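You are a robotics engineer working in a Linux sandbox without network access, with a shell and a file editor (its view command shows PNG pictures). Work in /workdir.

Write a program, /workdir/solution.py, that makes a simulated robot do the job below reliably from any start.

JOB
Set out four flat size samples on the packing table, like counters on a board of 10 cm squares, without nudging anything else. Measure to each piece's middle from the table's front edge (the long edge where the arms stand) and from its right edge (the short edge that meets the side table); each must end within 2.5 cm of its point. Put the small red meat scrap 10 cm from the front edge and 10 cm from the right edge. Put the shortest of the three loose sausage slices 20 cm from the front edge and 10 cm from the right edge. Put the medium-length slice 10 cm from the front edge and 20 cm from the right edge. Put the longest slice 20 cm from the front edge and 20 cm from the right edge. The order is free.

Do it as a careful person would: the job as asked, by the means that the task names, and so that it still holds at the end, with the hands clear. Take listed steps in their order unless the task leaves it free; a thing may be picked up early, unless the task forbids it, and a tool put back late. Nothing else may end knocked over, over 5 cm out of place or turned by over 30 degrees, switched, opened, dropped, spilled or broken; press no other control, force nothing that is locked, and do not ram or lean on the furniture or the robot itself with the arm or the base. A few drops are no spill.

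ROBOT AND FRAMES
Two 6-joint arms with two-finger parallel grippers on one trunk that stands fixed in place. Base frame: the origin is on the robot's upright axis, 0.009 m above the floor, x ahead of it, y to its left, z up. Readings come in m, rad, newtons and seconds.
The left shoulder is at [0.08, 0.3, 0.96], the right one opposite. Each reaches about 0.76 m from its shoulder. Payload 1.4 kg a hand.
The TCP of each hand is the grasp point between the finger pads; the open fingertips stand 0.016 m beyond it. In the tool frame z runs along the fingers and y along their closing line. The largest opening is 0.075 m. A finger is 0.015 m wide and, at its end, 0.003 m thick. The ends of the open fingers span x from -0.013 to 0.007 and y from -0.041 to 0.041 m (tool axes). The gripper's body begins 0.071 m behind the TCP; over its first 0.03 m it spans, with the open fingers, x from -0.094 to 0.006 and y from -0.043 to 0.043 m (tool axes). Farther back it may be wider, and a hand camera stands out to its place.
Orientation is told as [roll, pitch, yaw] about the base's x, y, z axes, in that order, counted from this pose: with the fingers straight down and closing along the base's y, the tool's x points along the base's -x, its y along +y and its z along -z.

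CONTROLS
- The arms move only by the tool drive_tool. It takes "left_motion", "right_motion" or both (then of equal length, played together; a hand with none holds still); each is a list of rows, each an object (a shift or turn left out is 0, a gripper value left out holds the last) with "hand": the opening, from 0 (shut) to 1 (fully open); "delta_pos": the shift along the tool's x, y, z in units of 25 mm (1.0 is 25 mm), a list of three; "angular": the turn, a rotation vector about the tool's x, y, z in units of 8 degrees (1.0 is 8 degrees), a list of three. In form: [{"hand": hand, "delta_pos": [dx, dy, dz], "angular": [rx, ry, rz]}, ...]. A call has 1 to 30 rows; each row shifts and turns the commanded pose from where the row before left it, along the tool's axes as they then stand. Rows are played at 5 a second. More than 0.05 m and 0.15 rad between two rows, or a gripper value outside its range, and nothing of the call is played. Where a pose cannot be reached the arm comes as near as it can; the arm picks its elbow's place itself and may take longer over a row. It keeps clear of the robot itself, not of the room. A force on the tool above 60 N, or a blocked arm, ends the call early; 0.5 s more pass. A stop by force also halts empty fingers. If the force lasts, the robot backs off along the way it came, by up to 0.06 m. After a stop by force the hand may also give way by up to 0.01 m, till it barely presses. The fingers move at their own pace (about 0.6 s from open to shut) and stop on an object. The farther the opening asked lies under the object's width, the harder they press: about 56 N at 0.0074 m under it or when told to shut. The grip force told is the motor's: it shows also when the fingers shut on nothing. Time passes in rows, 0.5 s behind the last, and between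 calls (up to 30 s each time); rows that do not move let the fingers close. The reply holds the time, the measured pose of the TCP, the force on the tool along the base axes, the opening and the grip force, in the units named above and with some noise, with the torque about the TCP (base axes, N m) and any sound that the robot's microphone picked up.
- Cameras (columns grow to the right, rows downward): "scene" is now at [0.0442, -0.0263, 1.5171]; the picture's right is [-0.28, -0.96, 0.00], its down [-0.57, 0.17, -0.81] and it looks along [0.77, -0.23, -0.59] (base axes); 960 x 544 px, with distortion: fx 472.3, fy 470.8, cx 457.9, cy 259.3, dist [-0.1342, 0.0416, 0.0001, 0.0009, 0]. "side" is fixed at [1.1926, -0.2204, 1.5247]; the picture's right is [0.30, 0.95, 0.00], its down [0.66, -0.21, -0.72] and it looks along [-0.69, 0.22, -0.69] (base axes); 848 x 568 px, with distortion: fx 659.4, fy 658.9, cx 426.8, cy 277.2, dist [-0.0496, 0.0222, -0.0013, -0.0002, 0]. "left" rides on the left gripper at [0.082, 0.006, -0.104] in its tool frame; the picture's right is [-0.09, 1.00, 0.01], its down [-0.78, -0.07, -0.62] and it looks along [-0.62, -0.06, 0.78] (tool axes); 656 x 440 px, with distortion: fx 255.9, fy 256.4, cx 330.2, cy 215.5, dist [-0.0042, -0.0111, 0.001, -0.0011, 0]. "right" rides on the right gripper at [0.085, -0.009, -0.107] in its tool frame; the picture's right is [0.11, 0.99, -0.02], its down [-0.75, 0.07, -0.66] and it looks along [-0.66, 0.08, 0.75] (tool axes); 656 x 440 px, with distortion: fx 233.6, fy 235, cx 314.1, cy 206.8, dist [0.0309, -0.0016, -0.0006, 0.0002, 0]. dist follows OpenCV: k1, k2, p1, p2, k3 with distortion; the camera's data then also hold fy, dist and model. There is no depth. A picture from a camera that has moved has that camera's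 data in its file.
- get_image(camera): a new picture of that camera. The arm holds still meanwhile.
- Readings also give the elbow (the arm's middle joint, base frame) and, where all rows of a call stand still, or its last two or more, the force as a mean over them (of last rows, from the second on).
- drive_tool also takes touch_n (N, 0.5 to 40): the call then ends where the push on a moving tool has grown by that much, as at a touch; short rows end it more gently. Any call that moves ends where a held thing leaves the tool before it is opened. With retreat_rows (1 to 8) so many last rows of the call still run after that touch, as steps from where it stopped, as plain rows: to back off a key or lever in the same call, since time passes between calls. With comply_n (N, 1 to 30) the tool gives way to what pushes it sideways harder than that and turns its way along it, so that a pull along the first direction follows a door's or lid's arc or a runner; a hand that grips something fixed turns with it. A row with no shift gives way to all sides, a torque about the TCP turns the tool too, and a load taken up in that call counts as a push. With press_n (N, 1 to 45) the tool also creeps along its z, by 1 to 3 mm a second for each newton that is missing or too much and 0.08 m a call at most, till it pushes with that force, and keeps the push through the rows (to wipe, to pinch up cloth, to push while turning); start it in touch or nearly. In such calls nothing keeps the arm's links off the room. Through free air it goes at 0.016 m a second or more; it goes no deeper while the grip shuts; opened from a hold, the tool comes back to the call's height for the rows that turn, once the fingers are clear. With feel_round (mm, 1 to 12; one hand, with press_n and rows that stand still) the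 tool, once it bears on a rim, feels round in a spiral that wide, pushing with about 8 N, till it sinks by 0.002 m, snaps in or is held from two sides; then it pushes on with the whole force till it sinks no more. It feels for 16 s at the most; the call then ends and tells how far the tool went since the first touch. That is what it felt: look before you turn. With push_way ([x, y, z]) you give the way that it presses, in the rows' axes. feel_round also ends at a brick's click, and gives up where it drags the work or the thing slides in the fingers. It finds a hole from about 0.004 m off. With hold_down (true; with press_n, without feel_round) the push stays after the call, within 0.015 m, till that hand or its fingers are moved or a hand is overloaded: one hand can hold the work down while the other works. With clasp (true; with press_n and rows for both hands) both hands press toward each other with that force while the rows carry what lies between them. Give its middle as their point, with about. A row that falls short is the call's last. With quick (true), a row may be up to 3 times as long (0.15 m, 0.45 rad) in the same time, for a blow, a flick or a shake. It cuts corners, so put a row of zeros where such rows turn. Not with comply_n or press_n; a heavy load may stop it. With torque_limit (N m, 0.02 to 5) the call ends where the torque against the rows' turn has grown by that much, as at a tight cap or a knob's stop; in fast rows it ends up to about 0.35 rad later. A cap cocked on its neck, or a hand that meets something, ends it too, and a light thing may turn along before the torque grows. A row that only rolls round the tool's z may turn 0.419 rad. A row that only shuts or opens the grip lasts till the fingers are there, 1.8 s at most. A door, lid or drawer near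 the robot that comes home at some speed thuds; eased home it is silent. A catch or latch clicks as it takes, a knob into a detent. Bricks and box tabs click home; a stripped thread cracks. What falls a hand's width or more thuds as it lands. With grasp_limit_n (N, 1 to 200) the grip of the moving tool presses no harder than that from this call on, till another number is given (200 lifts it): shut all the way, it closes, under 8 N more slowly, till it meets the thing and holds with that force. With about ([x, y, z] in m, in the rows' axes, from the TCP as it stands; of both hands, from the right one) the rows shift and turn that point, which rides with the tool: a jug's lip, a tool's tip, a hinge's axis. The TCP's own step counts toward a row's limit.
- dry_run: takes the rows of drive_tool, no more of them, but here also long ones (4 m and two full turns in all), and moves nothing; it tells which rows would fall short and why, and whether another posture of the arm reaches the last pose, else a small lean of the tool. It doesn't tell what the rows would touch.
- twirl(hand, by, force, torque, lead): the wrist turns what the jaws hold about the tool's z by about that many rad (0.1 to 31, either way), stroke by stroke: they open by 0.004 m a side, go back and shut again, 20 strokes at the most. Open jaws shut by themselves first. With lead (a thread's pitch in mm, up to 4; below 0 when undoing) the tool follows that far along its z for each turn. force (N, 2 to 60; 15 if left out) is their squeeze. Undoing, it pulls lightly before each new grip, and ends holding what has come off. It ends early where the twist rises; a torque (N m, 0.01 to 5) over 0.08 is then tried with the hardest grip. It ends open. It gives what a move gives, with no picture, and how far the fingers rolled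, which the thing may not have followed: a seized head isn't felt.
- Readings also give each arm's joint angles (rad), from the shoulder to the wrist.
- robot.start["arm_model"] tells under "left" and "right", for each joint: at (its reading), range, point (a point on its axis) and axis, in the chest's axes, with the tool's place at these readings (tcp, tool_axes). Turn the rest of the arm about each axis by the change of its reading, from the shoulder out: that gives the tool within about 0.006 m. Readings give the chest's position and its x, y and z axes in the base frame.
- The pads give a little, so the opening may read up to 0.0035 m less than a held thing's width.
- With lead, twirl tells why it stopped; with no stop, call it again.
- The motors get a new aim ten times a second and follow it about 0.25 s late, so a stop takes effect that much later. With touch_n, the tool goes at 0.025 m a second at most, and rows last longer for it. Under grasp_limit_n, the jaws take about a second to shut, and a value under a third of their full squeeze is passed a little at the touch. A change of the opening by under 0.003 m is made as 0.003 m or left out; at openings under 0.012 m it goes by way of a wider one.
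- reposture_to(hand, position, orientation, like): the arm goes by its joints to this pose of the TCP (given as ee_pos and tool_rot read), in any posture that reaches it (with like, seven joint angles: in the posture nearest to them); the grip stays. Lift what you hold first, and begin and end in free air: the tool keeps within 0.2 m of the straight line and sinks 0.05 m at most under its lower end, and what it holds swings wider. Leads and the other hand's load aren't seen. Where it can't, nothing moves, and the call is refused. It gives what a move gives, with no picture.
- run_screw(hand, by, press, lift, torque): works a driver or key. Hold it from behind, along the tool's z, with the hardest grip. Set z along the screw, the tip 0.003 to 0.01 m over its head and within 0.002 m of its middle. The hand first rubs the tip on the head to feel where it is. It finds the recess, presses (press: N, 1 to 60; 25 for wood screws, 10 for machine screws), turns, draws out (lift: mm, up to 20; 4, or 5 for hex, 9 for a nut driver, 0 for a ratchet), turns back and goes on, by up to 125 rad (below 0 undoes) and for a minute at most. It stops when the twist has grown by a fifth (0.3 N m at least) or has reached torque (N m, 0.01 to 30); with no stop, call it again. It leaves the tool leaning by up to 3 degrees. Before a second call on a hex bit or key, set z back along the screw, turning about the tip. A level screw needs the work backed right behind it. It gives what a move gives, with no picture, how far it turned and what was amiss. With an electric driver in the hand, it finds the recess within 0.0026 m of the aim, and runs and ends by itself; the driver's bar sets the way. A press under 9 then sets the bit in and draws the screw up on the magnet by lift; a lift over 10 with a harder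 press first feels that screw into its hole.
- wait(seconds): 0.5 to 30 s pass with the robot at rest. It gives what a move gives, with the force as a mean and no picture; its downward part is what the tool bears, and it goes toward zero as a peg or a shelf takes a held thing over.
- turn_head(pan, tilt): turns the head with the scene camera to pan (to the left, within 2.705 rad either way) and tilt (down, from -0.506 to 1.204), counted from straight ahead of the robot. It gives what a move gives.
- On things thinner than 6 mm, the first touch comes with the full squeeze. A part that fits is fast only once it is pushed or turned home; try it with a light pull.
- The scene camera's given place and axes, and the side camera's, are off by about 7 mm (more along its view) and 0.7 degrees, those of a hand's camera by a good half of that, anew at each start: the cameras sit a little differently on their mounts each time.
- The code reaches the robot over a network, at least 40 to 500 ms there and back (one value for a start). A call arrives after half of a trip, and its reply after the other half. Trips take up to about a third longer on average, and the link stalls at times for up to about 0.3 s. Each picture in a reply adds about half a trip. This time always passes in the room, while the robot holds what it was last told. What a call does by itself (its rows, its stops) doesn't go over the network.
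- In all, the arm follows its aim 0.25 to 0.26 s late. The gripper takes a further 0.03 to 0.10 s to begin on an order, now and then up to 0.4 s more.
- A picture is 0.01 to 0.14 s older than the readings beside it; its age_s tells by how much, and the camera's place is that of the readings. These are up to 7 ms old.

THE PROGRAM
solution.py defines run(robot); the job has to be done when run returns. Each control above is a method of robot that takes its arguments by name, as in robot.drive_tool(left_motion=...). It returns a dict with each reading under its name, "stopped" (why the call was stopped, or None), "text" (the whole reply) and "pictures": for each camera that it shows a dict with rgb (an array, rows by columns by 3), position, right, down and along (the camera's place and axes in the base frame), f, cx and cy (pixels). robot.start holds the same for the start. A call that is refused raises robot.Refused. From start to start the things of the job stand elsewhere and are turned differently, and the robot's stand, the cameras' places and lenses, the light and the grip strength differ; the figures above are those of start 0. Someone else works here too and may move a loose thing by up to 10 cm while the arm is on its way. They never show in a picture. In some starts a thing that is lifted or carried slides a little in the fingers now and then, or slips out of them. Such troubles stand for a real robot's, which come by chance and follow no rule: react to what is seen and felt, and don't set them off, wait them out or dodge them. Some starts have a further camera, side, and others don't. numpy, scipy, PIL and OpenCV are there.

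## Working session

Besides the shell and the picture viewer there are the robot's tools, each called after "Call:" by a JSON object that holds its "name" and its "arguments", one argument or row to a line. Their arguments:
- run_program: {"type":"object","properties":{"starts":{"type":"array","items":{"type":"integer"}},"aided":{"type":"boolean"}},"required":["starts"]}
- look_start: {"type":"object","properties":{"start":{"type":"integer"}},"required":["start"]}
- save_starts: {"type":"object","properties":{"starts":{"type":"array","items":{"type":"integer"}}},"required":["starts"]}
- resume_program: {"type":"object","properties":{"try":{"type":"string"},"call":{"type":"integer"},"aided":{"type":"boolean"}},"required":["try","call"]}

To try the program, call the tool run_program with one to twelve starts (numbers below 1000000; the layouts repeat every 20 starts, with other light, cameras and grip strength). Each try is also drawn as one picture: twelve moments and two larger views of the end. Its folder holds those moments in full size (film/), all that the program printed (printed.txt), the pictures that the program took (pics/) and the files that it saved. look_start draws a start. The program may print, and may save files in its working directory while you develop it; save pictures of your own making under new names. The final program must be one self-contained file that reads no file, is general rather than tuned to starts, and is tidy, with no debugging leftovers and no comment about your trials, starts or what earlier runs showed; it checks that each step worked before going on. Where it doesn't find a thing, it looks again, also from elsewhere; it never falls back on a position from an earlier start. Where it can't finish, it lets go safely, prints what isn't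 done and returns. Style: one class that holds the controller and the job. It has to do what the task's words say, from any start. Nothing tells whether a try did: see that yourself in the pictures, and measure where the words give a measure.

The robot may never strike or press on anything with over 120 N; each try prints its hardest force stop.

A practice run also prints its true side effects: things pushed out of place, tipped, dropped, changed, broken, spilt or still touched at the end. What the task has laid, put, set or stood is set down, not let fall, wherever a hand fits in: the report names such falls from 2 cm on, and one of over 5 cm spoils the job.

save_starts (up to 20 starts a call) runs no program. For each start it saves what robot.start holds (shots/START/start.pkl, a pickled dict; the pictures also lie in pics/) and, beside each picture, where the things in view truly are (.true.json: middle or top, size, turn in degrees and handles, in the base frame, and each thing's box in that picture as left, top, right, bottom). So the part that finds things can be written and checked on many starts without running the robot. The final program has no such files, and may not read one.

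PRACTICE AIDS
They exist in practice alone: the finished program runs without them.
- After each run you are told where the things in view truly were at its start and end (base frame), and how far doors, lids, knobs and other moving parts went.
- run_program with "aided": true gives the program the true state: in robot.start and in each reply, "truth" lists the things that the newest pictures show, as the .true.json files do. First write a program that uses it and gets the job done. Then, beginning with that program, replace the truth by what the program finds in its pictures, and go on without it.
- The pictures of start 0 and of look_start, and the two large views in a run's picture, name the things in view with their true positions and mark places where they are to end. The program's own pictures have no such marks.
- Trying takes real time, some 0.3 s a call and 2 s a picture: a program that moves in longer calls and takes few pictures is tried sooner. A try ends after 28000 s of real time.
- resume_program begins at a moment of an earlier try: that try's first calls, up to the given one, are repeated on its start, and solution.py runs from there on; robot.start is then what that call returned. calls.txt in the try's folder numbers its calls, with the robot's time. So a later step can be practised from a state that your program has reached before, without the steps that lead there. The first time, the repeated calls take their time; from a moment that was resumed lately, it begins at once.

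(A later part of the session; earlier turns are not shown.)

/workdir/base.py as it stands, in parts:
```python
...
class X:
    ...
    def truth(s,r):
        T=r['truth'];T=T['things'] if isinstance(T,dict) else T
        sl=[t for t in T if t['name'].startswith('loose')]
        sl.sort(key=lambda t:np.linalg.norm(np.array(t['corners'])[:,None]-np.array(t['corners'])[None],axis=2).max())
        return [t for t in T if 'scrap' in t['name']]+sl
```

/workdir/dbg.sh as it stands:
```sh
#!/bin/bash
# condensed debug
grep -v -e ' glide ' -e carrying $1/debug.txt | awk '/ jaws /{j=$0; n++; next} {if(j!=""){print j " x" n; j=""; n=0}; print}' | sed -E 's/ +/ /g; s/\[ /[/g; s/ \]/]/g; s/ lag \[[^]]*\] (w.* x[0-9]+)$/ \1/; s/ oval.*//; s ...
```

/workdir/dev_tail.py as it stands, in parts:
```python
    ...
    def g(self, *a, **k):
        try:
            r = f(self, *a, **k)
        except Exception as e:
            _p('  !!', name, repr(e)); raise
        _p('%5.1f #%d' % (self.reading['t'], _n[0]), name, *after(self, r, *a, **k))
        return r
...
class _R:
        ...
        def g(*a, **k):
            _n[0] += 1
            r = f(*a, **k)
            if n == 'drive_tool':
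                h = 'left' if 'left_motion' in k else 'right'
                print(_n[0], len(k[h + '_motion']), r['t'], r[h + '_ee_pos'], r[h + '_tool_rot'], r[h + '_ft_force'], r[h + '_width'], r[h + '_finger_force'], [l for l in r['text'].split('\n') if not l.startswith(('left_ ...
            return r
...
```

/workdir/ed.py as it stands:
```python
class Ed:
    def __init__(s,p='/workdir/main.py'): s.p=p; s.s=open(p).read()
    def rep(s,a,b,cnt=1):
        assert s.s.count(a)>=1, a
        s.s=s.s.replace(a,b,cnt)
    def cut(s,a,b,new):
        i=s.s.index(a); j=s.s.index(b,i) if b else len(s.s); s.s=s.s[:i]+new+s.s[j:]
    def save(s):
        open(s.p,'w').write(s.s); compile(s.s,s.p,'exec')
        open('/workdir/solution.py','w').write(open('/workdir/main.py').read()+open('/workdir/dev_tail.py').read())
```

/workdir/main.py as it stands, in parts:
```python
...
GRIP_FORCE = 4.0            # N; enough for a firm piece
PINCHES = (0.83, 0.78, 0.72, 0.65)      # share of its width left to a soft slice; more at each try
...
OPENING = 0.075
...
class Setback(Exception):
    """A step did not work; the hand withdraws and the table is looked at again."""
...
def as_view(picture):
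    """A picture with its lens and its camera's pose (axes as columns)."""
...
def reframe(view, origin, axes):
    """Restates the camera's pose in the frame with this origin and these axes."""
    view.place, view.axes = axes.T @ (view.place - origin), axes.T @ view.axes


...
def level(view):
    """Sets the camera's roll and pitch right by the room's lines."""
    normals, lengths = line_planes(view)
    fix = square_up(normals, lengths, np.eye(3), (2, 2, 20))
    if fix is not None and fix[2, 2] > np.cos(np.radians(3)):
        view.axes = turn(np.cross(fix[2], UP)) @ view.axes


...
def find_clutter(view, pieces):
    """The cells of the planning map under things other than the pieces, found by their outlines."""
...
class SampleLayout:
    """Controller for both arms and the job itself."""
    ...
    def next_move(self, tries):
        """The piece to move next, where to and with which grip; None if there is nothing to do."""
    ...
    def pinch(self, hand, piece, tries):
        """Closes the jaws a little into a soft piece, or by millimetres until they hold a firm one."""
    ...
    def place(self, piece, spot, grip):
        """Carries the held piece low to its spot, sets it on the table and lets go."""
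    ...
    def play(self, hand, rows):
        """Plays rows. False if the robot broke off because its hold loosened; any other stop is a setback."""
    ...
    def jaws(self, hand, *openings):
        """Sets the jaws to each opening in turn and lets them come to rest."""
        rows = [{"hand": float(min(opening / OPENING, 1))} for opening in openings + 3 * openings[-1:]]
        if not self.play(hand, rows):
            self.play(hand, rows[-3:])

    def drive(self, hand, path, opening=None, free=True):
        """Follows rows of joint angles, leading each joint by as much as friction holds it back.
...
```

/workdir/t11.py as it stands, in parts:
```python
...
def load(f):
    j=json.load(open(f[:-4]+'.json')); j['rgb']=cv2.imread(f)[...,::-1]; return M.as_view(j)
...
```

```bash
cd /workdir && cp main.py main_v4.py && cat > /tmp/e.py <<'EOF'
from ed import Ed
e=Ed()
e.rep('GRIP_FORCE = 4.0            # N; enough for a firm piece','GRIP_FORCE = 5.0            # N; holds the scrap and leaves no dent')
e.cut('    def pinch(self','    def place(self','''    def pinch(self, hand, piece, tries):
        """Closes the jaws a little into a soft piece, or with a limited force until they hold a firm one."""
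        self.arms[hand].pinching = True
        if not piece.firm:
            self.jaws(hand, piece.width + 0.012, piece.width, PINCHES[min(tries, len(PINCHES) - 1)] * piece.width)
            return
        self.jaws(hand, min(piece.length + 0.007, self.reading[f"{hand}_width"]))
        for opening in np.arange(0.9 * piece.width, 0.002, -0.0012):
            self.jaws(hand, opening, opening, force=GRIP_FORCE)
            if self.reading[f"{hand}_finger_force"] > GRIP_FORCE / 2:
                return
        raise Setback("the fingers closed on nothing")

''')
e.rep('''        if piece.firm and self.reading[f"{hand}_finger_force"] > GRIP_FORCE / 2:''','''        if piece.firm and self.reading[f"{hand}_finger_force"] > 0.4 * GRIP_FORCE:''')
e.rep('''    def play(self, hand, rows):''','''    def play(self, hand, rows, **options):''')
e.rep('''rows[first:first + 30]})''','''rows[first:first + 30]}, **options)''')
e.cut('    def jaws(self','    def drive(self','''    def jaws(self, hand, *openings, force=200):
        """Sets the jaws to each opening in turn, with at most this force, and lets them come to rest."""
        rows = [{"hand": float(min(opening / OPENING, 1))} for opening in openings + 3 * openings[-1:]]
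        if not self.play(hand, rows, grasp_limit_n=force):
            self.play(hand, rows[-3:])

''')
e.rep('''        best = None
        for hand in hands:
            usable''','''        awkward = 2.5 * np.sin(askew) ** 2 + piece.firm * (np.sin(askew) ** 2 + 3 * np.sin(2 * askew) ** 4)
        best = None
        for hand in hands:
            usable''')
e.rep('''0.013) + 2.5 * np.sin(askew) ** 2''','''0.013) + awkward''')
e.save()
EOF
python3 /tmp/e.py 2>&1 || (cp /tmp/e.py . && python3 e.py)
cat > t14.py <<'EOF'
import sys, pickle, numpy as np, main as M, an2, time
from types import SimpleNamespace as NS
np.set_printoptions(precision=0, suppress=True)
def make(i):
    st=pickle.load(open(f'shots/{i}/start.pkl','rb')); s=M.SampleLayout(NS(start=st))
    o,R,T=an2.truth(i); s.corner,s.axes=o,R
    yaw0=np.arctan2(R[1,0],R[0,0])
    for n,t,(l,w) in zip((M.SCRAP,)+M.SLICES,T,((.015,.009),(.057,.024),(.085,.033),(.105,.039))):
        at=R.T@(np.array(t['centre'])-o); at[2]=0
        s.pieces[n]=NS(at=at,length=l,width=w,heading=np.radians(t['yaw'])-yaw0,firm=n==M.SCRAP)
    for n,h in zip(M.SLICES,(-63,-56,-4)): s.pieces[n].heading=np.radians(h)
    v=M.as_view(st['pictures']['scene']); M.level(v); M.reframe(v,o,R); s.clutter=M.find_clutter(v,s.pieces.values())
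    return s
if __name__=='__main__':
  for i in range(20):
    s=make(i); p=s.pieces[M.SCRAP]; t=time.time(); mv=s.next_move(dict.fromkeys(M.GOALS,0)); g=mv[2]
    print(i,p.at[:2]*1000,'h%.0f'%np.degrees(p.heading),mv[0][:4],g.hand,'cost %.1f yaw %.0f tilt %.0f askew %.0f margin %.0f'%(g.cost,*np.degrees([g.yaw,g.tilt,g.askew]),g.margin*1000),'%.1fs'%(time.time()-t))
EOF
python3 t14.py
```

```text
Traceback (most recent call last):
  File "/workdir/t14.py", line 16, in <module>
    s=make(i); p=s.pieces[M.SCRAP]; t=time.time(); mv=s.next_move(dict.fromkeys(M.GOALS,0)); g=mv[2]
  File "/workdir/t14.py", line 10, in make
    s.pieces[n]=NS(at=at,length=l,width=w,heading=np.radians(t['yaw'])-yaw0,firm=n==M.SCRAP)
                                                             ~^^^^^^^
KeyError: 'yaw'
```

```bash
cd /workdir && grep -n "GRIP_FORCE" main.py; python3 -c "
import an2
print(an2.truth(3)[2])"
```

```text
26:GRIP_FORCE = 5.0            # N; holds the scrap and leaves no dent
588:            self.jaws(hand, opening, opening, force=GRIP_FORCE)
589:            if self.reading[f"{hand}_finger_force"] > GRIP_FORCE / 2:
901:        if piece.firm and self.reading[f"{hand}_finger_force"] > 0.4 * GRIP_FORCE:
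[{'name': 'sausage scrap', 'centre': [0.521, -0.437, 0.856], 'size': [0.018, 0.01, 0.005], 'yaw': -147.0, 'tilt': 0, 'foot_top_z': [0.853, 0.858]}, {'name': 'loose sausage slice', 'centre': [0.667, -0.373, 0.856], 'corners': [[0.686, -0.391, 0.855], [0.654, -0.347, 0.858], [0.649, -0.35, 0.858], [0.679, -0.399, 0.854]], 'top_z': 0.859, 'box': [16, 263, 33, 273]}, {'name': 'loose sausage slice', 'centre': [0.656, -0.264, 0.857], 'corners': [[0.684, -0.284, 0.859], [0.641, -0.232, 0.855], [0.625, -0.245, 0.855], [0.67, -0.296, 0.859]], 'top_z': 0.861, 'box': [56, 257, 80, 276]}, {'name': 'loose sausage slice', 'centre': [0.622, -0.157, 0.858], 'corners': [[0.665, -0.144, 0.86], [0.58, -0.145, 0.856], [0.581, -0.168, 0.856], [0.67, -0.161, 0.861]], 'top_z': 0.862, 'box': [87, 243, 125, 276]}]
```

```bash
cd /workdir && sed -i "s/t\['yaw'\]/t.get('yaw',0)/" t14.py && python3 t14.py
```

```text
0 [200. 191.] h113 meat right cost 0.9 yaw -55 tilt 36 askew -12 margin 13 0.7s
1 [ 92. 243.] h64 meat right cost 6.3 yaw 85 tilt 6 askew -21 margin 9 1.0s
2 [229.  92.] h-19 meat right cost 0.5 yaw -20 tilt 33 askew 1 margin 13 0.4s
3 [124.  28.] h-153 meat right cost 3.6 yaw 20 tilt 6 askew 7 margin 6 0.4s
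4 [63. 27.] h28 meat right cost 9.3 yaw -90 tilt 21 askew -62 margin 13 0.7s
5 [217. 207.] h171 meat right cost 1.1 yaw -10 tilt 24 askew 1 margin 9 0.7s
6 [182.  39.] h63 meat right cost 3.7 yaw -85 tilt 36 askew -32 margin 13 0.4s
7 [ 27. 136.] h102 meat right cost 11.1 yaw 0 tilt 21 askew -78 margin 13 1.0s
8 [141.  29.] h-94 meat right cost 0.5 yaw -90 tilt 27 askew -4 margin 13 0.4s
9 [196. 132.] h129 meat right cost 0.1 yaw -50 tilt 6 askew -1 margin 13 0.4s
10 [219. 106.] h-172 meat right cost 0.0 yaw 10 tilt 6 askew -2 margin 13 0.4s
11 [188. 147.] h-45 medi right cost 1.8 yaw -25 tilt 30 askew -31 margin 11 1.7s
12 [27. 29.] h-15 meat left cost 2.7 yaw -10 tilt 24 askew -5 margin 6 0.5s
13 [160. 154.] h-70 meat right cost 0.1 yaw -70 tilt 6 askew 0 margin 13 0.5s
14 [176. 218.] h-29 meat left cost 0.0 yaw -30 tilt 12 askew 1 margin 13 0.3s
15 [138. 188.] h-72 meat left cost 0.3 yaw -75 tilt 21 askew 3 margin 13 1.0s
16 [234.  88.] h152 medi right cost 8.1 yaw -35 tilt 27 askew -21 margin 13 1.7s
17 [120.  21.] h60 meat right cost 3.7 yaw -100 tilt 42 askew -20 margin 13 0.3s
18 [218. 130.] h120 meat right cost 0.1 yaw -60 tilt 6 askew 0 margin 13 0.3s
19 [200.  73.] h4 meat right cost 0.0 yaw 5 tilt 15 askew -1 margin 13 0.3s
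```

```bash
cd /workdir && python3 - <<'EOF'
from ed import Ed
e=Ed()
e.rep('PINCHES = (0.83, 0.78, 0.72, 0.65)','PINCHES = (0.79, 0.76, 0.72, 0.66)')
e.save()
EOF
```

```text
(no output)
```

Call:
{"name": "run_program", "arguments": {
  "starts": [1,2,3,4,5,6,7,8]
}}

```text
start 1: the program ran to its end; ended at 188 s after 127 calls; force stops 0; side effects: none; picture: runs/019_start1/film.png
truly, at the start (base frame, m): sausage scrap middle [0.479, -0.159, 0.852], turned 69.0 degrees; loose sausage slice middle [0.678, -0.309, 0.853]; loose sausage slice middle [0.669, -0.2, 0.854]; loose sausage slice middle [0.637, -0.092, 0.854]; slice of the part-filled pouch middle [0.474, -0.069, 0.861]; slice of the part-filled pouch middle [0.48, -0.061, 0.854]; slice of the part-filled pouch middle [0.499, -0.051, 0.861]; part-filled pouch middle [0.488, -0.024, 0.861]; slice of the part-filled pouch middle [0.498, -0.033, 0.854]; slice of the part-filled pouch middle [0.515, -0.028, 0.861]; top pouch of the fan middle [0.513, 0.501, 0.852]; lower pouch of the fan middle [0.516, 0.499, 0.85]; lower pouch of the fan middle [0.532, 0.485, 0.852]; lower pouch of the fan middle [0.533, 0.485, 0.851]; slice of the part-filled pouch middle [0.519, -0.007, 0.854]; lower pouch of the fan middle [0.528, 0.493, 0.851]
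truly, at the end (base frame, m): sausage scrap middle [0.497, -0.301, 0.852], turned 67.0 degrees; packing table top [0.729, 0.62, 0.85], turned -84.0 degrees; loose sausage slice middle [0.602, -0.295, 0.853]; loose sausage slice middle [0.494, -0.206, 0.854]; loose sausage slice middle [0.59, -0.191, 0.854]; top pouch of the fan middle [0.513, 0.501, 0.852]; lower pouch of the fan middle [0.516, 0.499, 0.85]; lower pouch of the fan middle [0.528, 0.493, 0.851]; lower pouch of the fan middle [0.532, 0.485, 0.852]; lower pouch of the fan middle [0.533, 0.485, 0.851]
truly, parts that move: kitchen scale tare button slides from 0 (shut) to 2 (open) mm: -0 at the start, -0 to -0 on the way, -0 at the end
The meat scrap lies 0.5 cm from its point.
The medium slice lies 0.5 cm from its point.
The shortest slice lies 0.3 cm from its point.
The longest slice lies 0.1 cm from its point.

start 2: the program ran to its end; ended at 229 s after 132 calls; force stops 0; side effects: none; picture: runs/019_start2/film.png
truly, at the start (base frame, m): sausage scrap middle [0.548, -0.32, 0.861], turned -20.0 degrees; packing table top [0.754, 0.579, 0.858], turned -91.0 degrees; loose sausage slice middle [0.595, -0.338, 0.861]; loose sausage slice middle [0.598, -0.228, 0.862]; loose sausage slice middle [0.579, -0.118, 0.863]; lower pouch of the fan middle [0.543, 0.468, 0.86]; lower pouch of the fan middle [0.543, 0.467, 0.859]; lower pouch of the fan middle [0.529, 0.483, 0.859]; top pouch of the fan middle [0.526, 0.486, 0.861]; lower pouch of the fan middle [0.54, 0.476, 0.86]; slice of the part-filled pouch middle [0.484, -0.017, 0.87]; slice of the part-filled pouch middle [0.472, -0.02, 0.862]; part-filled pouch middle [0.439, -0.033, 0.869]; slice of the part-filled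 pouch middle [0.466, -0.039, 0.87]; slice of the part-filled pouch middle [0.449, -0.042, 0.862]; slice of the part-filled pouch middle [0.447, -0.061, 0.87]
truly, at the end (base frame, m): sausage scrap middle [0.418, -0.309, 0.861], turned -21.0 degrees; packing table top [0.754, 0.579, 0.858], turned -91.0 degrees; loose sausage slice middle [0.514, -0.314, 0.861]; loose sausage slice middle [0.415, -0.213, 0.862]; loose sausage slice middle [0.514, -0.215, 0.863]; top pouch of the fan middle [0.526, 0.486, 0.861]; lower pouch of the fan middle [0.529, 0.483, 0.859]; lower pouch of the fan middle [0.54, 0.476, 0.86]; lower pouch of the fan middle [0.543, 0.468, 0.86]; lower pouch of the fan middle [0.543, 0.467, 0.859]
truly, parts that move: kitchen scale tare button slides from 0 (shut) to 2 (open) mm: -0 at the start, -0 to -0 on the way, -0 at the end
The meat scrap lies 0.2 cm from its point.
The medium slice lies 0.7 cm from its point.
The shortest slice lies 0.4 cm from its point.
The longest slice lies 0.4 cm from its point.

start 3: the program ran to its end; ended at 238 s after 160 calls; force stops 0; side effects: none; picture: runs/019_start3/film.png
truly, at the start (base frame, m): sausage scrap middle [0.521, -0.437, 0.856], turned -147.0 degrees; packing table top [0.704, 0.557, 0.853], turned -84.0 degrees; loose sausage slice middle [0.667, -0.373, 0.856]; loose sausage slice middle [0.656, -0.264, 0.857]; loose sausage slice middle [0.622, -0.157, 0.858]; top pouch of the fan middle [0.49, 0.435, 0.856]; lower pouch of the fan middle [0.493, 0.432, 0.854]; lower pouch of the fan middle [0.509, 0.419, 0.855]; lower pouch of the fan middle [0.505, 0.427, 0.855]; lower pouch of the fan middle [0.51, 0.418, 0.854]; sealed sausage pack middle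 [0.636, 0.545, 0.868], turned 19.0 degrees
truly, at the end (base frame, m): sausage scrap middle [0.496, -0.369, 0.856], turned -149.0 degrees; packing table top [0.704, 0.557, 0.853], turned -84.0 degrees; loose sausage slice middle [0.59, -0.359, 0.856]; loose sausage slice middle [0.483, -0.274, 0.857]; loose sausage slice middle [0.576, -0.26, 0.858]; top pouch of the fan middle [0.49, 0.435, 0.856]; lower pouch of the fan middle [0.493, 0.432, 0.854]; lower pouch of the fan middle [0.505, 0.427, 0.855]; lower pouch of the fan middle [0.509, 0.419, 0.855]; lower pouch of the fan middle [0.51, 0.418, 0.854]; sealed sausage pack middle [0.565, 0.7, 0.868], turned -167.0 degrees
truly, parts that move: kitchen scale tare button slides from 0 (shut) to 2 (open) mm: -0 at the start, -0 to -0 on the way, -0 at the end
Setback with the shortest slice: it is not between the fingers.
The meat scrap lies 0.6 cm from its point.
The medium slice lies 0.5 cm from its point.
The shortest slice lies 0.2 cm from its point.
The longest slice lies 0.1 cm from its point.

start 4: the program ran to its end; ended at 230 s after 154 calls; force stops 0; side effects: none; picture: runs/019_start4/film.png
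truly, at the start (base frame, m): sausage scrap middle [0.46, -0.363, 0.856], turned 34.0 degrees; packing table top [0.715, 0.636, 0.854], turned -84.0 degrees; loose sausage slice middle [0.667, -0.293, 0.857]; loose sausage slice middle [0.657, -0.184, 0.858]; loose sausage slice middle [0.624, -0.077, 0.858]; slice of the part-filled pouch middle [0.462, -0.053, 0.865]; slice of the part-filled pouch middle [0.468, -0.045, 0.858]; slice of the part-filled pouch middle [0.486, -0.036, 0.866]; part-filled pouch middle [0.476, -0.009, 0.865]; slice of the part-filled pouch middle [0.486, -0.017, 0.858]; slice of the part-filled pouch middle [0.503, -0.013, 0.866]; slice of the part-filled pouch middle [0.506, 0.008, 0.858]; slice of the part-filled pouch middle [0.518, 0.012, 0.865]; top pouch of the fan middle [0.499, 0.517, 0.856]; lower pouch of the fan middle [0.503, 0.514, 0.854]; lower pouch of the fan middle [0.518, 0.501, 0.856]
truly, at the end (base frame, m): sausage scrap middle [0.488, -0.287, 0.857], turned 19.0 degrees; packing table top [0.715, 0.636, 0.854], turned -84.0 degrees; loose sausage slice middle [0.588, -0.277, 0.857]; loose sausage slice middle [0.474, -0.192, 0.858]; loose sausage slice middle [0.574, -0.176, 0.858]; top pouch of the fan middle [0.499, 0.517, 0.856]; lower pouch of the fan middle [0.503, 0.514, 0.854]; lower pouch of the fan middle [0.514, 0.508, 0.855]; lower pouch of the fan middle [0.518, 0.501, 0.856]; lower pouch of the fan middle [0.519, 0.5, 0.855]
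truly, parts that move: kitchen scale tare button slides from 0 (shut) to 2 (open) mm: -0 at the start, -0 to -0 on the way, -0 at the end
Setback with the medium slice: it is not between the fingers.
The meat scrap lies 0.1 cm from its point.
The medium slice lies 0.8 cm from its point.
The shortest slice lies 0.1 cm from its point.
The longest slice lies 0.2 cm from its point.

start 5: the program ran to its end; ended at 185 s after 127 calls; force stops 0; side effects: none; picture: runs/019_start5/film.png
truly, at the start (base frame, m): sausage scrap middle [0.551, -0.242, 0.852], turned 171.0 degrees; packing table top [0.746, 0.547, 0.85], turned -90.0 degrees; loose sausage slice middle [0.612, -0.374, 0.853]; loose sausage slice middle [0.612, -0.264, 0.853]; loose sausage slice middle [0.59, -0.154, 0.854]; slice of the part-filled pouch middle [0.43, -0.116, 0.861]; slice of the part-filled pouch middle [0.437, -0.109, 0.854]; slice of the part-filled pouch middle [0.456, -0.101, 0.861]; part-filled pouch middle [0.448, -0.073, 0.861]; slice of the part-filled pouch middle [0.457, -0.083, 0.854]; slice of the part-filled pouch middle [0.475, -0.08, 0.861]; slice of the part-filled pouch middle [0.48, -0.059, 0.854]; slice of the part-filled pouch middle [0.492, -0.056, 0.861]; top pouch of the fan middle [0.52, 0.448, 0.852]; lower pouch of the fan middle [0.523, 0.445, 0.85]; lower pouch of the fan middle [0.537, 0.43, 0.852]
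truly, at the end (base frame, m): sausage scrap middle [0.435, -0.348, 0.852], turned 172.0 degrees; packing table top [0.746, 0.547, 0.85], turned -90.0 degrees; loose sausage slice middle [0.536, -0.35, 0.853]; loose sausage slice middle [0.435, -0.253, 0.854]; loose sausage slice middle [0.531, -0.249, 0.854]; top pouch of the fan middle [0.52, 0.448, 0.852]; lower pouch of the fan middle [0.523, 0.445, 0.85]; lower pouch of the fan middle [0.534, 0.438, 0.851]; lower pouch of the fan middle [0.537, 0.43, 0.852]; lower pouch of the fan middle [0.538, 0.429, 0.85]
truly, parts that move: kitchen scale tare button slides from 0 (shut) to 2 (open) mm: -0 at the start, -0 to -0 on the way, -0 at the end
The meat scrap lies 0.4 cm from its point.
The medium slice lies 0.2 cm from its point.
The shortest slice lies 0.1 cm from its point.
The longest slice lies 0.2 cm from its point.

start 6: the program ran to its end; ended at 370 s after 221 calls; force stops 0; side effects: none; picture: runs/019_start6/film.png
truly, at the start (base frame, m): sausage scrap middle [0.586, -0.361, 0.844], turned 68.0 degrees; packing table top [0.739, 0.612, 0.841], turned -85.0 degrees; loose sausage slice middle [0.677, -0.317, 0.844]; loose sausage slice middle [0.668, -0.208, 0.845]; loose sausage slice middle [0.638, -0.1, 0.846]; part-filled pouch middle [0.49, -0.03, 0.852]; slice of the part-filled pouch middle [0.475, -0.074, 0.853]; slice of the part-filled pouch middle [0.482, -0.066, 0.845]; slice of the part-filled pouch middle [0.5, -0.038, 0.845]; slice of the part-filled pouch middle [0.5, -0.057, 0.853]; slice of the part-filled pouch middle [0.517, -0.034, 0.853]; slice of the part-filled pouch middle [0.521, -0.013, 0.845]; slice of the part-filled pouch middle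 [0.533, -0.009, 0.853]
truly, at the end (base frame, m): sausage scrap middle [0.501, -0.305, 0.844], turned -3.0 degrees; packing table top [0.739, 0.612, 0.841], turned -85.0 degrees; loose sausage slice middle [0.602, -0.301, 0.844]; loose sausage slice middle [0.492, -0.211, 0.845]; loose sausage slice middle [0.594, -0.193, 0.846]; top pouch of the fan middle [0.522, 0.496, 0.844]; lower pouch of the fan middle [0.525, 0.493, 0.842]; lower pouch of the fan middle [0.537, 0.487, 0.843]; lower pouch of the fan middle [0.54, 0.479, 0.843]; lower pouch of the fan middle [0.541, 0.479, 0.842]
truly, parts that move: kitchen scale tare button slides from 0 (shut) to 2 (open) mm: -0 at the start, -0 to -0 on the way, -0 at the end
Setback with the meat scrap: the fingers closed on nothing.
Setback with the meat scrap: it is not between the fingers.
Setback with the longest slice: it is not between the fingers.
The meat scrap lies 0.1 cm from its point.
The medium slice lies 0.7 cm from its point.
The shortest slice lies 0.4 cm from its point.
The longest slice lies 0.4 cm from its point.

start 7: the program ran to its end; ended at 218 s after 154 calls; force stops 0; side effects: none; picture: runs/019_start7/film.png
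truly, at the start (base frame, m): sausage scrap middle [0.355, -0.253, 0.855], turned 105.0 degrees; loose sausage slice middle [0.607, -0.299, 0.855]; loose sausage slice middle [0.602, -0.189, 0.856]; loose sausage slice middle [0.574, -0.081, 0.857]; slice of the part-filled pouch middle [0.413, -0.051, 0.863]; slice of the part-filled pouch middle [0.419, -0.043, 0.856]; slice of the part-filled pouch middle [0.438, -0.034, 0.864]; part-filled pouch middle [0.429, -0.007, 0.863]; slice of the part-filled pouch middle [0.439, -0.016, 0.856]; slice of the part-filled pouch middle [0.455, -0.012, 0.864]; slice of the part-filled pouch middle [0.46, 0.009, 0.856]; slice of the part-filled pouch middle [0.472, 0.013, 0.863]; lower pouch of the fan middle [0.493, 0.501, 0.854]; lower pouch of the fan middle [0.494, 0.5, 0.853]; top pouch of the fan middle [0.475, 0.517, 0.855]; lower pouch of the fan middle [0.478, 0.515, 0.852]
truly, at the end (base frame, m): sausage scrap middle [0.43, -0.284, 0.855], turned 106.0 degrees; loose sausage slice middle [0.524, -0.283, 0.855]; loose sausage slice middle [0.418, -0.191, 0.856]; loose sausage slice middle [0.516, -0.184, 0.857]; top pouch of the fan middle [0.475, 0.517, 0.855]; lower pouch of the fan middle [0.478, 0.515, 0.852]; lower pouch of the fan middle [0.489, 0.508, 0.853]; lower pouch of the fan middle [0.493, 0.501, 0.854]; lower pouch of the fan middle [0.494, 0.5, 0.853]
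truly, parts that move: kitchen scale tare button slides from 0 (shut) to 2 (open) mm: -0 at the start, -0 to -0 on the way, -0 at the end
Setback with the medium slice: it is not between the fingers.
The meat scrap lies 0.3 cm from its point.
The medium slice lies 0.6 cm from its point.
The shortest slice lies 0.3 cm from its point.
The longest slice lies 0.3 cm from its point.

start 8: the program ran to its end; ended at 385 s after 228 calls; force stops 0; side effects: none; picture: runs/019_start8/film.png
truly, at the start (base frame, m): sausage scrap middle [0.467, -0.342, 0.853], turned -92.0 degrees; loose sausage slice middle [0.601, -0.291, 0.854]; loose sausage slice middle [0.598, -0.181, 0.854]; loose sausage slice middle [0.572, -0.072, 0.855]; lower pouch of the fan middle [0.503, 0.511, 0.853]; lower pouch of the fan middle [0.504, 0.51, 0.851]; top pouch of the fan middle [0.485, 0.528, 0.853]; lower pouch of the fan middle [0.488, 0.526, 0.851]; lower pouch of the fan middle [0.5, 0.519, 0.852]; part-filled pouch middle [0.428, 0.005, 0.862]; slice of the part-filled pouch middle [0.472, 0.024, 0.862]; slice of the part-filled pouch middle [0.46, 0.02, 0.855]; slice of the part-filled pouch middle [0.455, 0.0, 0.862]; slice of the part-filled pouch middle [0.438, -0.004, 0.855]; slice of the part-filled pouch middle [0.437, -0.022, 0.862]; slice of the part-filled pouch middle [0.418, -0.031, 0.855]
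truly, at the end (base frame, m): sausage scrap middle [0.428, -0.273, 0.855], turned -151.0 degrees; packing table top [0.708, 0.634, 0.851], turned -88.0 degrees; loose sausage slice middle [0.527, -0.268, 0.854]; loose sausage slice middle [0.422, -0.17, 0.855]; loose sausage slice middle [0.518, -0.159, 0.855]; top pouch of the fan middle [0.485, 0.528, 0.853]; lower pouch of the fan middle [0.488, 0.526, 0.851]; lower pouch of the fan middle [0.5, 0.519, 0.852]; lower pouch of the fan middle [0.503, 0.511, 0.853]; lower pouch of the fan middle [0.504, 0.51, 0.851]
Setback with the meat scrap: the fingers closed on nothing.
Setback with the meat scrap: the fingers closed on nothing.
Setback with the medium slice: it is not between the fingers.
The meat scrap lies 0.4 cm from its point.
The medium slice lies 0.1 cm from its point.
The shortest slice lies 0.1 cm from its point.
The longest slice lies 0.7 cm from its point.
```

```bash
cd /workdir; ls runs/019_start8; cat runs/019_start8/printed.txt | head; ./dbg.sh runs/019_start8 | head -70
```

```text
calls.txt
debug.txt
drive.txt
film
film.png
pics
printed.txt
solution.py
Setback with the meat scrap: the fingers closed on nothing.
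Setback with the meat scrap: the fingers closed on nothing.
Setback with the medium slice: it is not between the fingers.
The meat scrap lies 0.4 cm from its point.
The medium slice lies 0.1 cm from its point.
The shortest slice lies 0.1 cm from its point.
The longest slice lies 0.7 cm from its point.
 14.6 #10 survey corner [334.1 -371.1 850.] 
 shortest [271.9 73.8] 54x23 h114; medium [272.9 182.5] 84x33 h127; longest [253.7 291.] 105x38 h175; meat scrap [137.9 27.1] 15x9 h98;
 14.6 #10 plan_grip right cost 0.7 yaw -85 tilt 33 open 35 tip [137.7 29.1 0.] to [100. 100.]
 24.8 #14 sight shift [-2.8 -5.2 1.1] bend [-0.5 -2.7 0.5 0.3] n 2 res 0.3 tip [136.2 93.5 77.2]
 24.8 #14 plan_grip right cost 0.7 yaw -85 tilt 33 open 35 tip [137.7 29.1 0.] to [100. 100.]
 28.7 #17 sight shift [-2.6 -5.4 1.2] bend [-0.6 -2.7 0.4 -0.] n 3 res 0.1 tip [132.8 58.3 38.2]
 34.0 #20 touch_down shift [-2.6 -5.4 0.4] tip [138. 29.3 0.] lag [0.3 0.2 5.7] w 35.0 f 0.3 tilt 33 roll 0.1
 35.3 #22 sight shift [-2.4 -9.6 0.4] bend [-0.6 -2.7 0.4 -0.1] n 4 res 0.3 tip [138.2 25.1 0.]
 42.6 #27 touch_down shift [-2.4 -9.6 0.7] tip [136.8 28.5 0.] lag [-0.7 -0.6 7.7] w 35.0 f 0.1 tilt 33 roll -0.2
 43.9 #29 sight shift [-2.6 -10.3 0.7] bend [-0.6 -2.8 0.4 -0.2] n 5 res 0.1 tip [136.8 28.3 0.1]
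 59.4 #37 jaws tip [136.6 28.8 -0.] w 1.8 f 0.1 tilt 34 roll -0.2 x7
 61.8 #39 touch_down shift [-2.6 -10.3 0.7] tip [136.2 27.6 0.] lag [-0.2 -1. 5.] w 1.8 f 0.0 tilt 34 roll -0.1
 63.9 #40 jaws tip [131.8 27. 0.1] w 12.6 f 0.1 tilt 34 roll -1.2 x1
 73.3 #45 survey corner [333.2 -371.3 850.] 
 shortest [273.9 74.6] 54x23 h115; medium [274.5 183.5] 84x33 h127; longest [255.1 292.] 104x38 h175; meat scrap [138.8 17.3] 16x9 h103;
 73.3 #45 plan_grip right cost 3.0 yaw -90 tilt 42 open 35 tip [138.8 18.2 0.] to [100. 100.]
 83.7 #49 sight shift [-0.4 -7.6 -0.3] bend [-0.6 -2.9 0.4 -0.1] n 2 res 0.4 tip [139.9 79.2 73.3]
 83.7 #49 plan_grip right cost 3.0 yaw -90 tilt 42 open 35 tip [138.8 18.2 0.] to [100. 100.]
 87.5 #52 sight shift [-0. -7.4 -0.4] bend [-0.6 -2.9 0.3 -0.1] n 3 res 0.1 tip [137.7 49. 37.8]
 93.9 #56 touch_down shift [-0. -7.4 0.6] tip [138. 17.8 0.] lag [-0.7 -0.3 7.] w 35.7 f 0.1 tilt 43 roll -0.1
 95.2 #58 sight shift [-1. -8.8 0.6] bend [-0.6 -2.9 0.3 -0.1] n 4 res 0.4 tip [137. 16.5 0.1]
109.3 #65 jaws tip [140.6 17. -0.1] w 3.8 f 0.1 tilt 43 roll 0.6 x6
112.9 #68 touch_down shift [-1. -8.8 0.6] tip [140.5 16.3 0.] lag [-0. -0.6 7.8] w 4.2 f 0.5 tilt 43 roll 0.2
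114.8 #69 jaws tip [145.6 16.2 0.2] w 15.7 f 0.1 tilt 43 roll 1.5 x1
124.6 #74 survey corner [333.2 -371.5 850.] 
 shortest [274.1 74.8] 54x23 h115; medium [274.7 183.6] 84x33 h127; longest [255.3 292.1] 104x38 h175; meat scrap [166.2 15.] 14x8 h-165;
124.6 #74 plan_grip right cost 7.0 yaw -90 tilt 42 open 39 tip [166.2 15.9 0.] to [100. 100.]
134.7 #78 sight shift [0.5 -6.3 -1.1] bend [-0.6 -2.9 0.5 -0.2] n 2 res 0.6 tip [165.8 77. 73.1]
134.7 #78 plan_grip right cost 7.0 yaw -90 tilt 42 open 39 tip [166.2 15.9 0.] to [100. 100.]
138.7 #81 sight shift [1.2 -6. -1.8] bend [-0.6 -2.8 0.3 -0.2] n 3 res 0.2 tip [165.5 46.3 38.5]
144.9 #85 touch_down shift [1.2 -6. 0.5] tip [165.8 15.9 0.] lag [-0.4 0. 5.7] w 39.9 f 0.2 tilt 42 roll 0.0
146.3 #87 sight shift [0.1 -4.1 0.5] bend [-0.6 -2.7 0.3 -0.] n 4 res 0.3 tip [164.5 17.2 -0.1]
152.0 #90 jaws tip [165.7 16.5 0.1] w 16.4 f 7.3 tilt 42 roll -0.0 x2
152.0 #90 plan_release [100. 102.2 0.] yaw -90
153.5 #91 check_hold 0.0164 7.1 end nan
157.8 #93 check_hold 0.0164 6.7 end nan
163.4 #97 touch_down shift [0.1 -4.1 0.8] tip [100.5 101. 0.] lag [0.6 -1.1 7.7] w 16.4 f 7.2 tilt 42 roll 0.1
165.6 #98 jaws tip [108.7 100.1 1.1] w 32.5 f 0.1 tilt 43 roll 2.2 x1
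176.0 #103 survey corner [333.1 -370.9 850.] 
 shortest [274. 74.7] 54x23 h115; medium [274.6 183.5] 84x33 h127; longest [254.9 292.1] 105x38 h175; meat scrap [104.1 96.7] 14x7 h-162;
176.0 #103 plan_grip right cost 0.5 yaw -35 tilt 30 open 67 tip [272.6 184.9 0.] to [100. 200.]
185.3 #107 sight shift [-1.7 -6.2 -0.1] bend [-0.5 -2.7 0.6 -0.3] n 3 res 0.3 tip [221. 215.8 74.8]
185.3 #107 plan_grip right cost 0.6 yaw -40 tilt 33 open 63 tip [273.1 184.8 0.] to [100. 200.]
189.1 #110 sight shift [-1.5 -5. -1.2] bend [-0.5 -2.6 0.6 -0.4] n 5 res 0.6 tip [250.3 205.2 40.8]
196.0 #114 touch_down shift [-1.5 -5. -2.3] tip [274.4 183. 0.] lag [1.3 -1.6 9.] w 63.3 f 0.1 tilt 34 roll 0.3
197.3 #116 sight shift [0.1 -6.2 -2.3] bend [-0.5 -2.7 0.7 -0.5] n 6 res 0.3 tip [276.4 182.3 0.4]
206.8 #118 jaws tip [275.6 184. -0.2] w 26.9 f 0.0 tilt 34 roll 0.0 x1
206.8 #118 plan_release [101.3 198.3 0.] yaw -52
209.7 #121 check_hold 0.0241 0.4 end -2
 !! check_hold Setback('it is not between the fingers')
221.3 #128 touch_down shift [0.1 -6.2 0.6] tip [101.6 198.5 0.] lag [-0.8 -0.9 8.] w 26.9 f 0.3 tilt 33 roll -0.2
223.5 #129 jaws tip [109.7 203.6 1.] w 47.3 f 0.0 tilt 34 roll 2.0 x1
233.7 #134 survey corner [333.8 -371.3 850.] 
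 shortest [272. 73.8] 55x23 h114; medium [255.4 180.3] 90x29 h142; longest [253.7 291.] 105x38 h175; meat scrap [102.4 96.3] 14x7 h-162;
233.7 #134 plan_grip right cost 0.1 yaw -35 tilt 24 open 55 tip [252.9 182.1 0.] to [100. 200.]
243.0 #138 sight shift [-4.6 -7. -0.6] bend [-0.6 -2.9 0.7 -0.5] n 2 res 0.8 tip [194.7 215.1 73.]
243.0 #138 plan_grip right cost 0.2 yaw -30 tilt 24 open 57 tip [252.7 181.9 0.] to [100. 200.]
246.7 #141 sight shift [-4.5 -5.7 -1.3] bend [-0.6 -2.8 0.6 -0.5] n 5 res 0.5 tip [225.4 197. 38.6]
252.3 #144 touch_down shift [-4.5 -5.7 -3.8] tip [254.4 182.2 0.] lag [1.6 0.4 7.4] w 58.1 f 0.0 tilt 25 roll 0.2
253.8 #146 sight shift [-1.3 -6.4 -3.8] bend [-0.6 -2.7 0.5 -0.5] n 6 res 0.5 tip [257.1 181.4 -0.3]
257.7 #148 jaws tip [254.1 180.4 -0.7] w 22.7 f 0.3 tilt 25 roll 0.0 x1
257.7 #148 plan_release [100.6 199.3 0.] yaw -50
260.6 #151 check_hold 0.0227 0.4 end -0
266.0 #154 check_hold 0.0227 0.4 end -0
271.6 #158 touch_down shift [-1.3 -6.4 0.7] tip [101. 199. 0.] lag [0.4 -0.3 6.5] w 22.0 f 1.0 tilt 24 roll 0.1
273.5 #159 jaws tip [107.7 204.3 0.7] w 40.9 f 0.1 tilt 24 roll 2.0 x1
283.4 #164 survey corner [334.6 -371.2 850.] 
 shortest [272.1 73.9] 55x23 h114; medium [98.7 199.9] 91x29 h129; longest [253.8 291.2] 105x38 h175; meat scrap [102.3 96.3] 14x7 h-162;
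283.4 #164 plan_grip right cost 0.5 yaw -50 tilt 30 open 53 tip [270.5 75.8 0.] to [200. 100.]
292.7 #168 sight shift [-2.7 -5.5 0.2] bend [-0.5 -2.6 0.7 -0.2] n 1 res 0.2 tip [227.5 123.1 74.9]
```

```bash
cd /workdir && sed -n '/^30 /,/^37 /p' runs/019_start8/drive.txt | cut -c1-150; ./dbg.sh runs/019_start6 | head -36 | grep -v -e plan_grip -e ' sight ' | cut -c1-170; cat pick.py; python3 pick.py runs/019_start8 2 28.7 43.9 95.2 146.3
```

```text
30 1 45.5 [0.4655, -0.3334, 0.8645] [-0.073, -0.566, -1.402] [0.2, -1.2, 4.0] 0.035 0.0 []
31 4 47.4 [0.4654, -0.3335, 0.8644] [-0.073, -0.569, -1.4] [-0.2, 0.1, 4.3] 0.022 1.5 []
32 5 50.1 [0.4669, -0.3336, 0.8644] [-0.068, -0.569, -1.403] [0.2, -0.2, 4.3] 0.008 0.5 []
33 5 52.0 [0.4669, -0.3336, 0.8644] [-0.068, -0.569, -1.403] [1.0, 0.4, 4.8] 0.008 0.7 []
34 5 53.8 [0.4665, -0.3336, 0.8644] [-0.07, -0.573, -1.407] [-0.6, -0.3, 4.1] 0.0063 0.7 []
35 5 55.7 [0.4632, -0.3339, 0.8647] [-0.086, -0.572, -1.395] [-2.0, 1.0, 4.1] 0.0053 0.0 []
36 5 57.6 [0.4669, -0.3333, 0.8643] [-0.065, -0.573, -1.407] [0.1, 0.5, 4.3] 0.0038 0.4 []
37 5 59.4 [0.4653, -0.3335, 0.8643] [-0.075, -0.573, -1.403] [-1.9, 0.3, 3.9] 0.0018 0.1 []
 17.7 #10 survey corner [412.3 -405.9 850.] 
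 shortest [270.8 74.] 52x23 h114; medium [272. 181.8] 82x32 h126; longest [253.2 289.6] 103x38 h175; meat scrap [178.1 38.6] 12x11 h65;
 39.5 #22 touch_down shift [0.2 7. 8.9] tip [176. 39.9 0.] lag [-1.8 -0.5 5.5] w 37.0 f 0.0 tilt 36 roll -0.3
 57.9 #33 jaws tip [176.5 40.6 -0.3] w 2.0 f 0.0 tilt 36 roll 0.2 x8
 61.3 #36 touch_down shift [0.3 7.9 10.2] tip [175.8 40.9 0.] lag [-0.7 0.3 6.7] w 2.1 f 0.6 tilt 36 roll 0.0
 63.7 #37 jaws tip [175.4 41.1 1.4] w 13.0 f 0.2 tilt 36 roll 0.0 x1
 74.4 #43 survey corner [413.3 -405.7 850.] 
 shortest [271.4 74.] 52x23 h115; medium [272.5 182.1] 82x32 h127; longest [253.6 289.9] 103x38 h175; meat scrap [182.4 21.8] 15x9 h165;
 95.7 #55 touch_down shift [2.4 12.3 10.1] tip [179.7 22.2 0.] lag [-2.6 -0.7 6.] w 40.9 f 0.0 tilt 42 roll -0.3
102.7 #60 jaws tip [181.7 22.7 0.5] w 16.9 f 7.5 tilt 42 roll -0.1 x2
102.7 #60 plan_release [99.9 101.4 0.] yaw -85
104.1 #61 check_hold 0.0169 6.9 end nan
 !! check_hold Setback('it is not between the fingers')
116.5 #69 touch_down shift [4. 12.6 11.2] tip [101.5 101.7 0.] lag [1.4 -0.3 6.8] w 7.7 f 0.2 tilt 43 roll 0.2
118.9 #70 jaws tip [100.8 102.1 1.1] w 20.4 f 0.1 tilt 43 roll 0.1 x1
128.7 #75 survey corner [412.3 -404.8 850.] 
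 shortest [270.9 74.] 52x23 h114; medium [272. 181.8] 82x32 h127; longest [253.2 289.6] 103x38 h175; meat scrap [119. 71.] 14x9 h170;
146.9 #86 touch_down shift [1.9 10.3 9.7] tip [113.6 71.9 0.] lag [-0.3 0. 7.5] w 34.4 f 0.1 tilt 6 roll 0.1
154.3 #91 jaws tip [114.3 69.3 -0.1] w 9.0 f 4.2 tilt 7 roll 0.0 x2
154.3 #91 plan_release [95.5 100.8 0.] yaw -10
155.8 #92 check_hold 0.009 3.6 end nan
# pick.py RUN cols t t t ... : montage of the pictures nearest to these robot times (hand pictures cropped round the tips)
import sys, re, glob, cv2, numpy as np, os
d=sys.argv[1]; cols=int(sys.argv[2])
ts=[float(l.split()[1]) for l in open(d+'/calls.txt') if 'get_image' in l]
fs=sorted(glob.glob(d+'/pics/*.png'),key=lambda f:int(os.path.basename(f).split('_')[0])); fs=[f for f in fs if not os.path.basename(f).startswith('000')]
assert len(fs)==len(ts),(len(fs),len(ts))
ims=[]
for a in sys.argv[3:]:
    full=a.endswith('f'); t=float(a.rstrip('f')); f=fs[np.abs(np.array(ts)-t).argmin()]; im=cv2.imread(f)
    if im.shape[1]==656 and not full: im=im[40:260,156:484]
    if im.shape[1]==960 and not full: im=im[110:410,236:684]
    im=cv2.resize(im,(492,330),interpolation=cv2.INTER_AREA if im.shape[1]>492 else cv2.INTER_CUBIC)
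    cv2.putText(im,a+' '+os.path.basename(f)[:-4],(5,20),0,0.6,(0,255,255),2); ims.append(im)
while len(ims)%cols: ims.append(np.zeros_like(ims[0]))
cv2.imwrite('/tmp/m.png',np.vstack([np.hstack(ims[i:i+cols]) for i in range(0,len(ims),cols)]))
```

View /tmp/m.png

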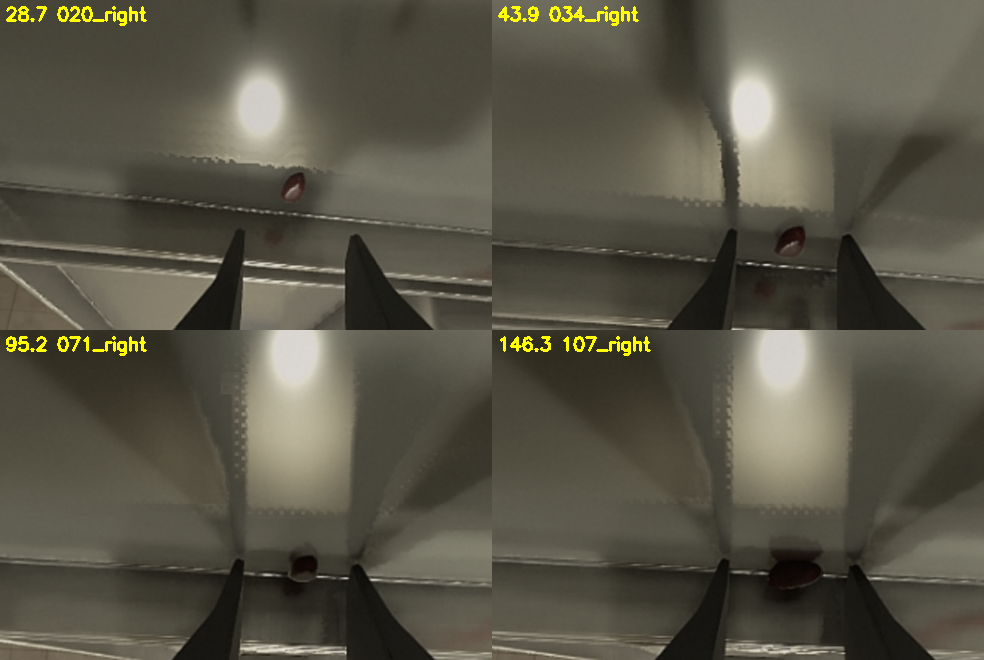

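```bash
cd /workdir && cat > t15.py <<'EOF'
# touching sights of the scrap: upright zoom with the red mask
import sys,re,glob,os,cv2,numpy as np
from scipy import ndimage
ims=[]
for d in sys.argv[1:]:
    ts=[float(l.split()[1]) for l in open(d+'/calls.txt') if 'get_image' in l]
    fs=sorted(glob.glob(d+'/pics/*.png'),key=lambda f:int(os.path.basename(f).split('_')[0])); fs=[f for f in fs if not os.path.basename(f).startswith('000')]
    if len(fs)!=len(ts): print(d,len(fs),len(ts)); ts=ts[:len(fs)]
    L=[l for l in open(d+'/debug.txt') if ' glide ' not in l]; scrap=False; n=0
    for a,b in zip(L,L[1:]):
        if 'plan_grip' in a and 'open' in a: scrap=float(re.search(r'open (\d+)',a)[1])<43 and ('018' in d or '[100. 100.]' in a)
        if scrap and 'touch_down' in a and ' sight ' in b and not '!!' in b and n<4:
            t=float(b.split()[0]); tilt=re.search(r'tilt (\d+)',a)[1]
            if int(tilt)<15 or t>ts[-1]+1: continue
            n+=1
            im=cv2.imread(fs[np.abs(np.array(ts)-t).argmin()]); g=cv2.GaussianBlur(im.astype(np.float32),(0,0),.6)+8
            red=np.log(g[...,2]/g[...,1]); red-=np.median(red); w=red[130:260,260:420]; y,x=np.unravel_index(cv2.blur(w,(7,7)).argmax(),w.shape); y+=130;x+=260
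            c=im[y-24:y+24,x-36:x+36]; r=red[y-24:y+24,x-36:x+36]
            c=cv2.resize((255*(c/c.max())**.6).astype(np.uint8),None,fx=3,fy=3,interpolation=cv2.INTER_CUBIC); r=cv2.resize(r,None,fx=3,fy=3)
            cs,_=cv2.findContours((r>min(.33,.55*np.percentile(r[r>.15],90))).astype(np.uint8),0,1); cv2.drawContours(c,cs,-1,(0,255,0),1)
            c=c[::-1,::-1].copy(); cv2.putText(c,d[6:8]+'s'+d.split('start')[1]+' t'+tilt,(2,12),0,.45,(0,255,255),1); ims.append(c)
while len(ims)%6: ims.append(ims[0]*0)
cv2.imwrite('/tmp/m.png',np.vstack([np.hstack(ims[i:i+6]) for i in range(0,len(ims),6)]))
EOF
python3 t15.py runs/019* runs/018_start{9,10,13,14}
```

```text
(no output)
```

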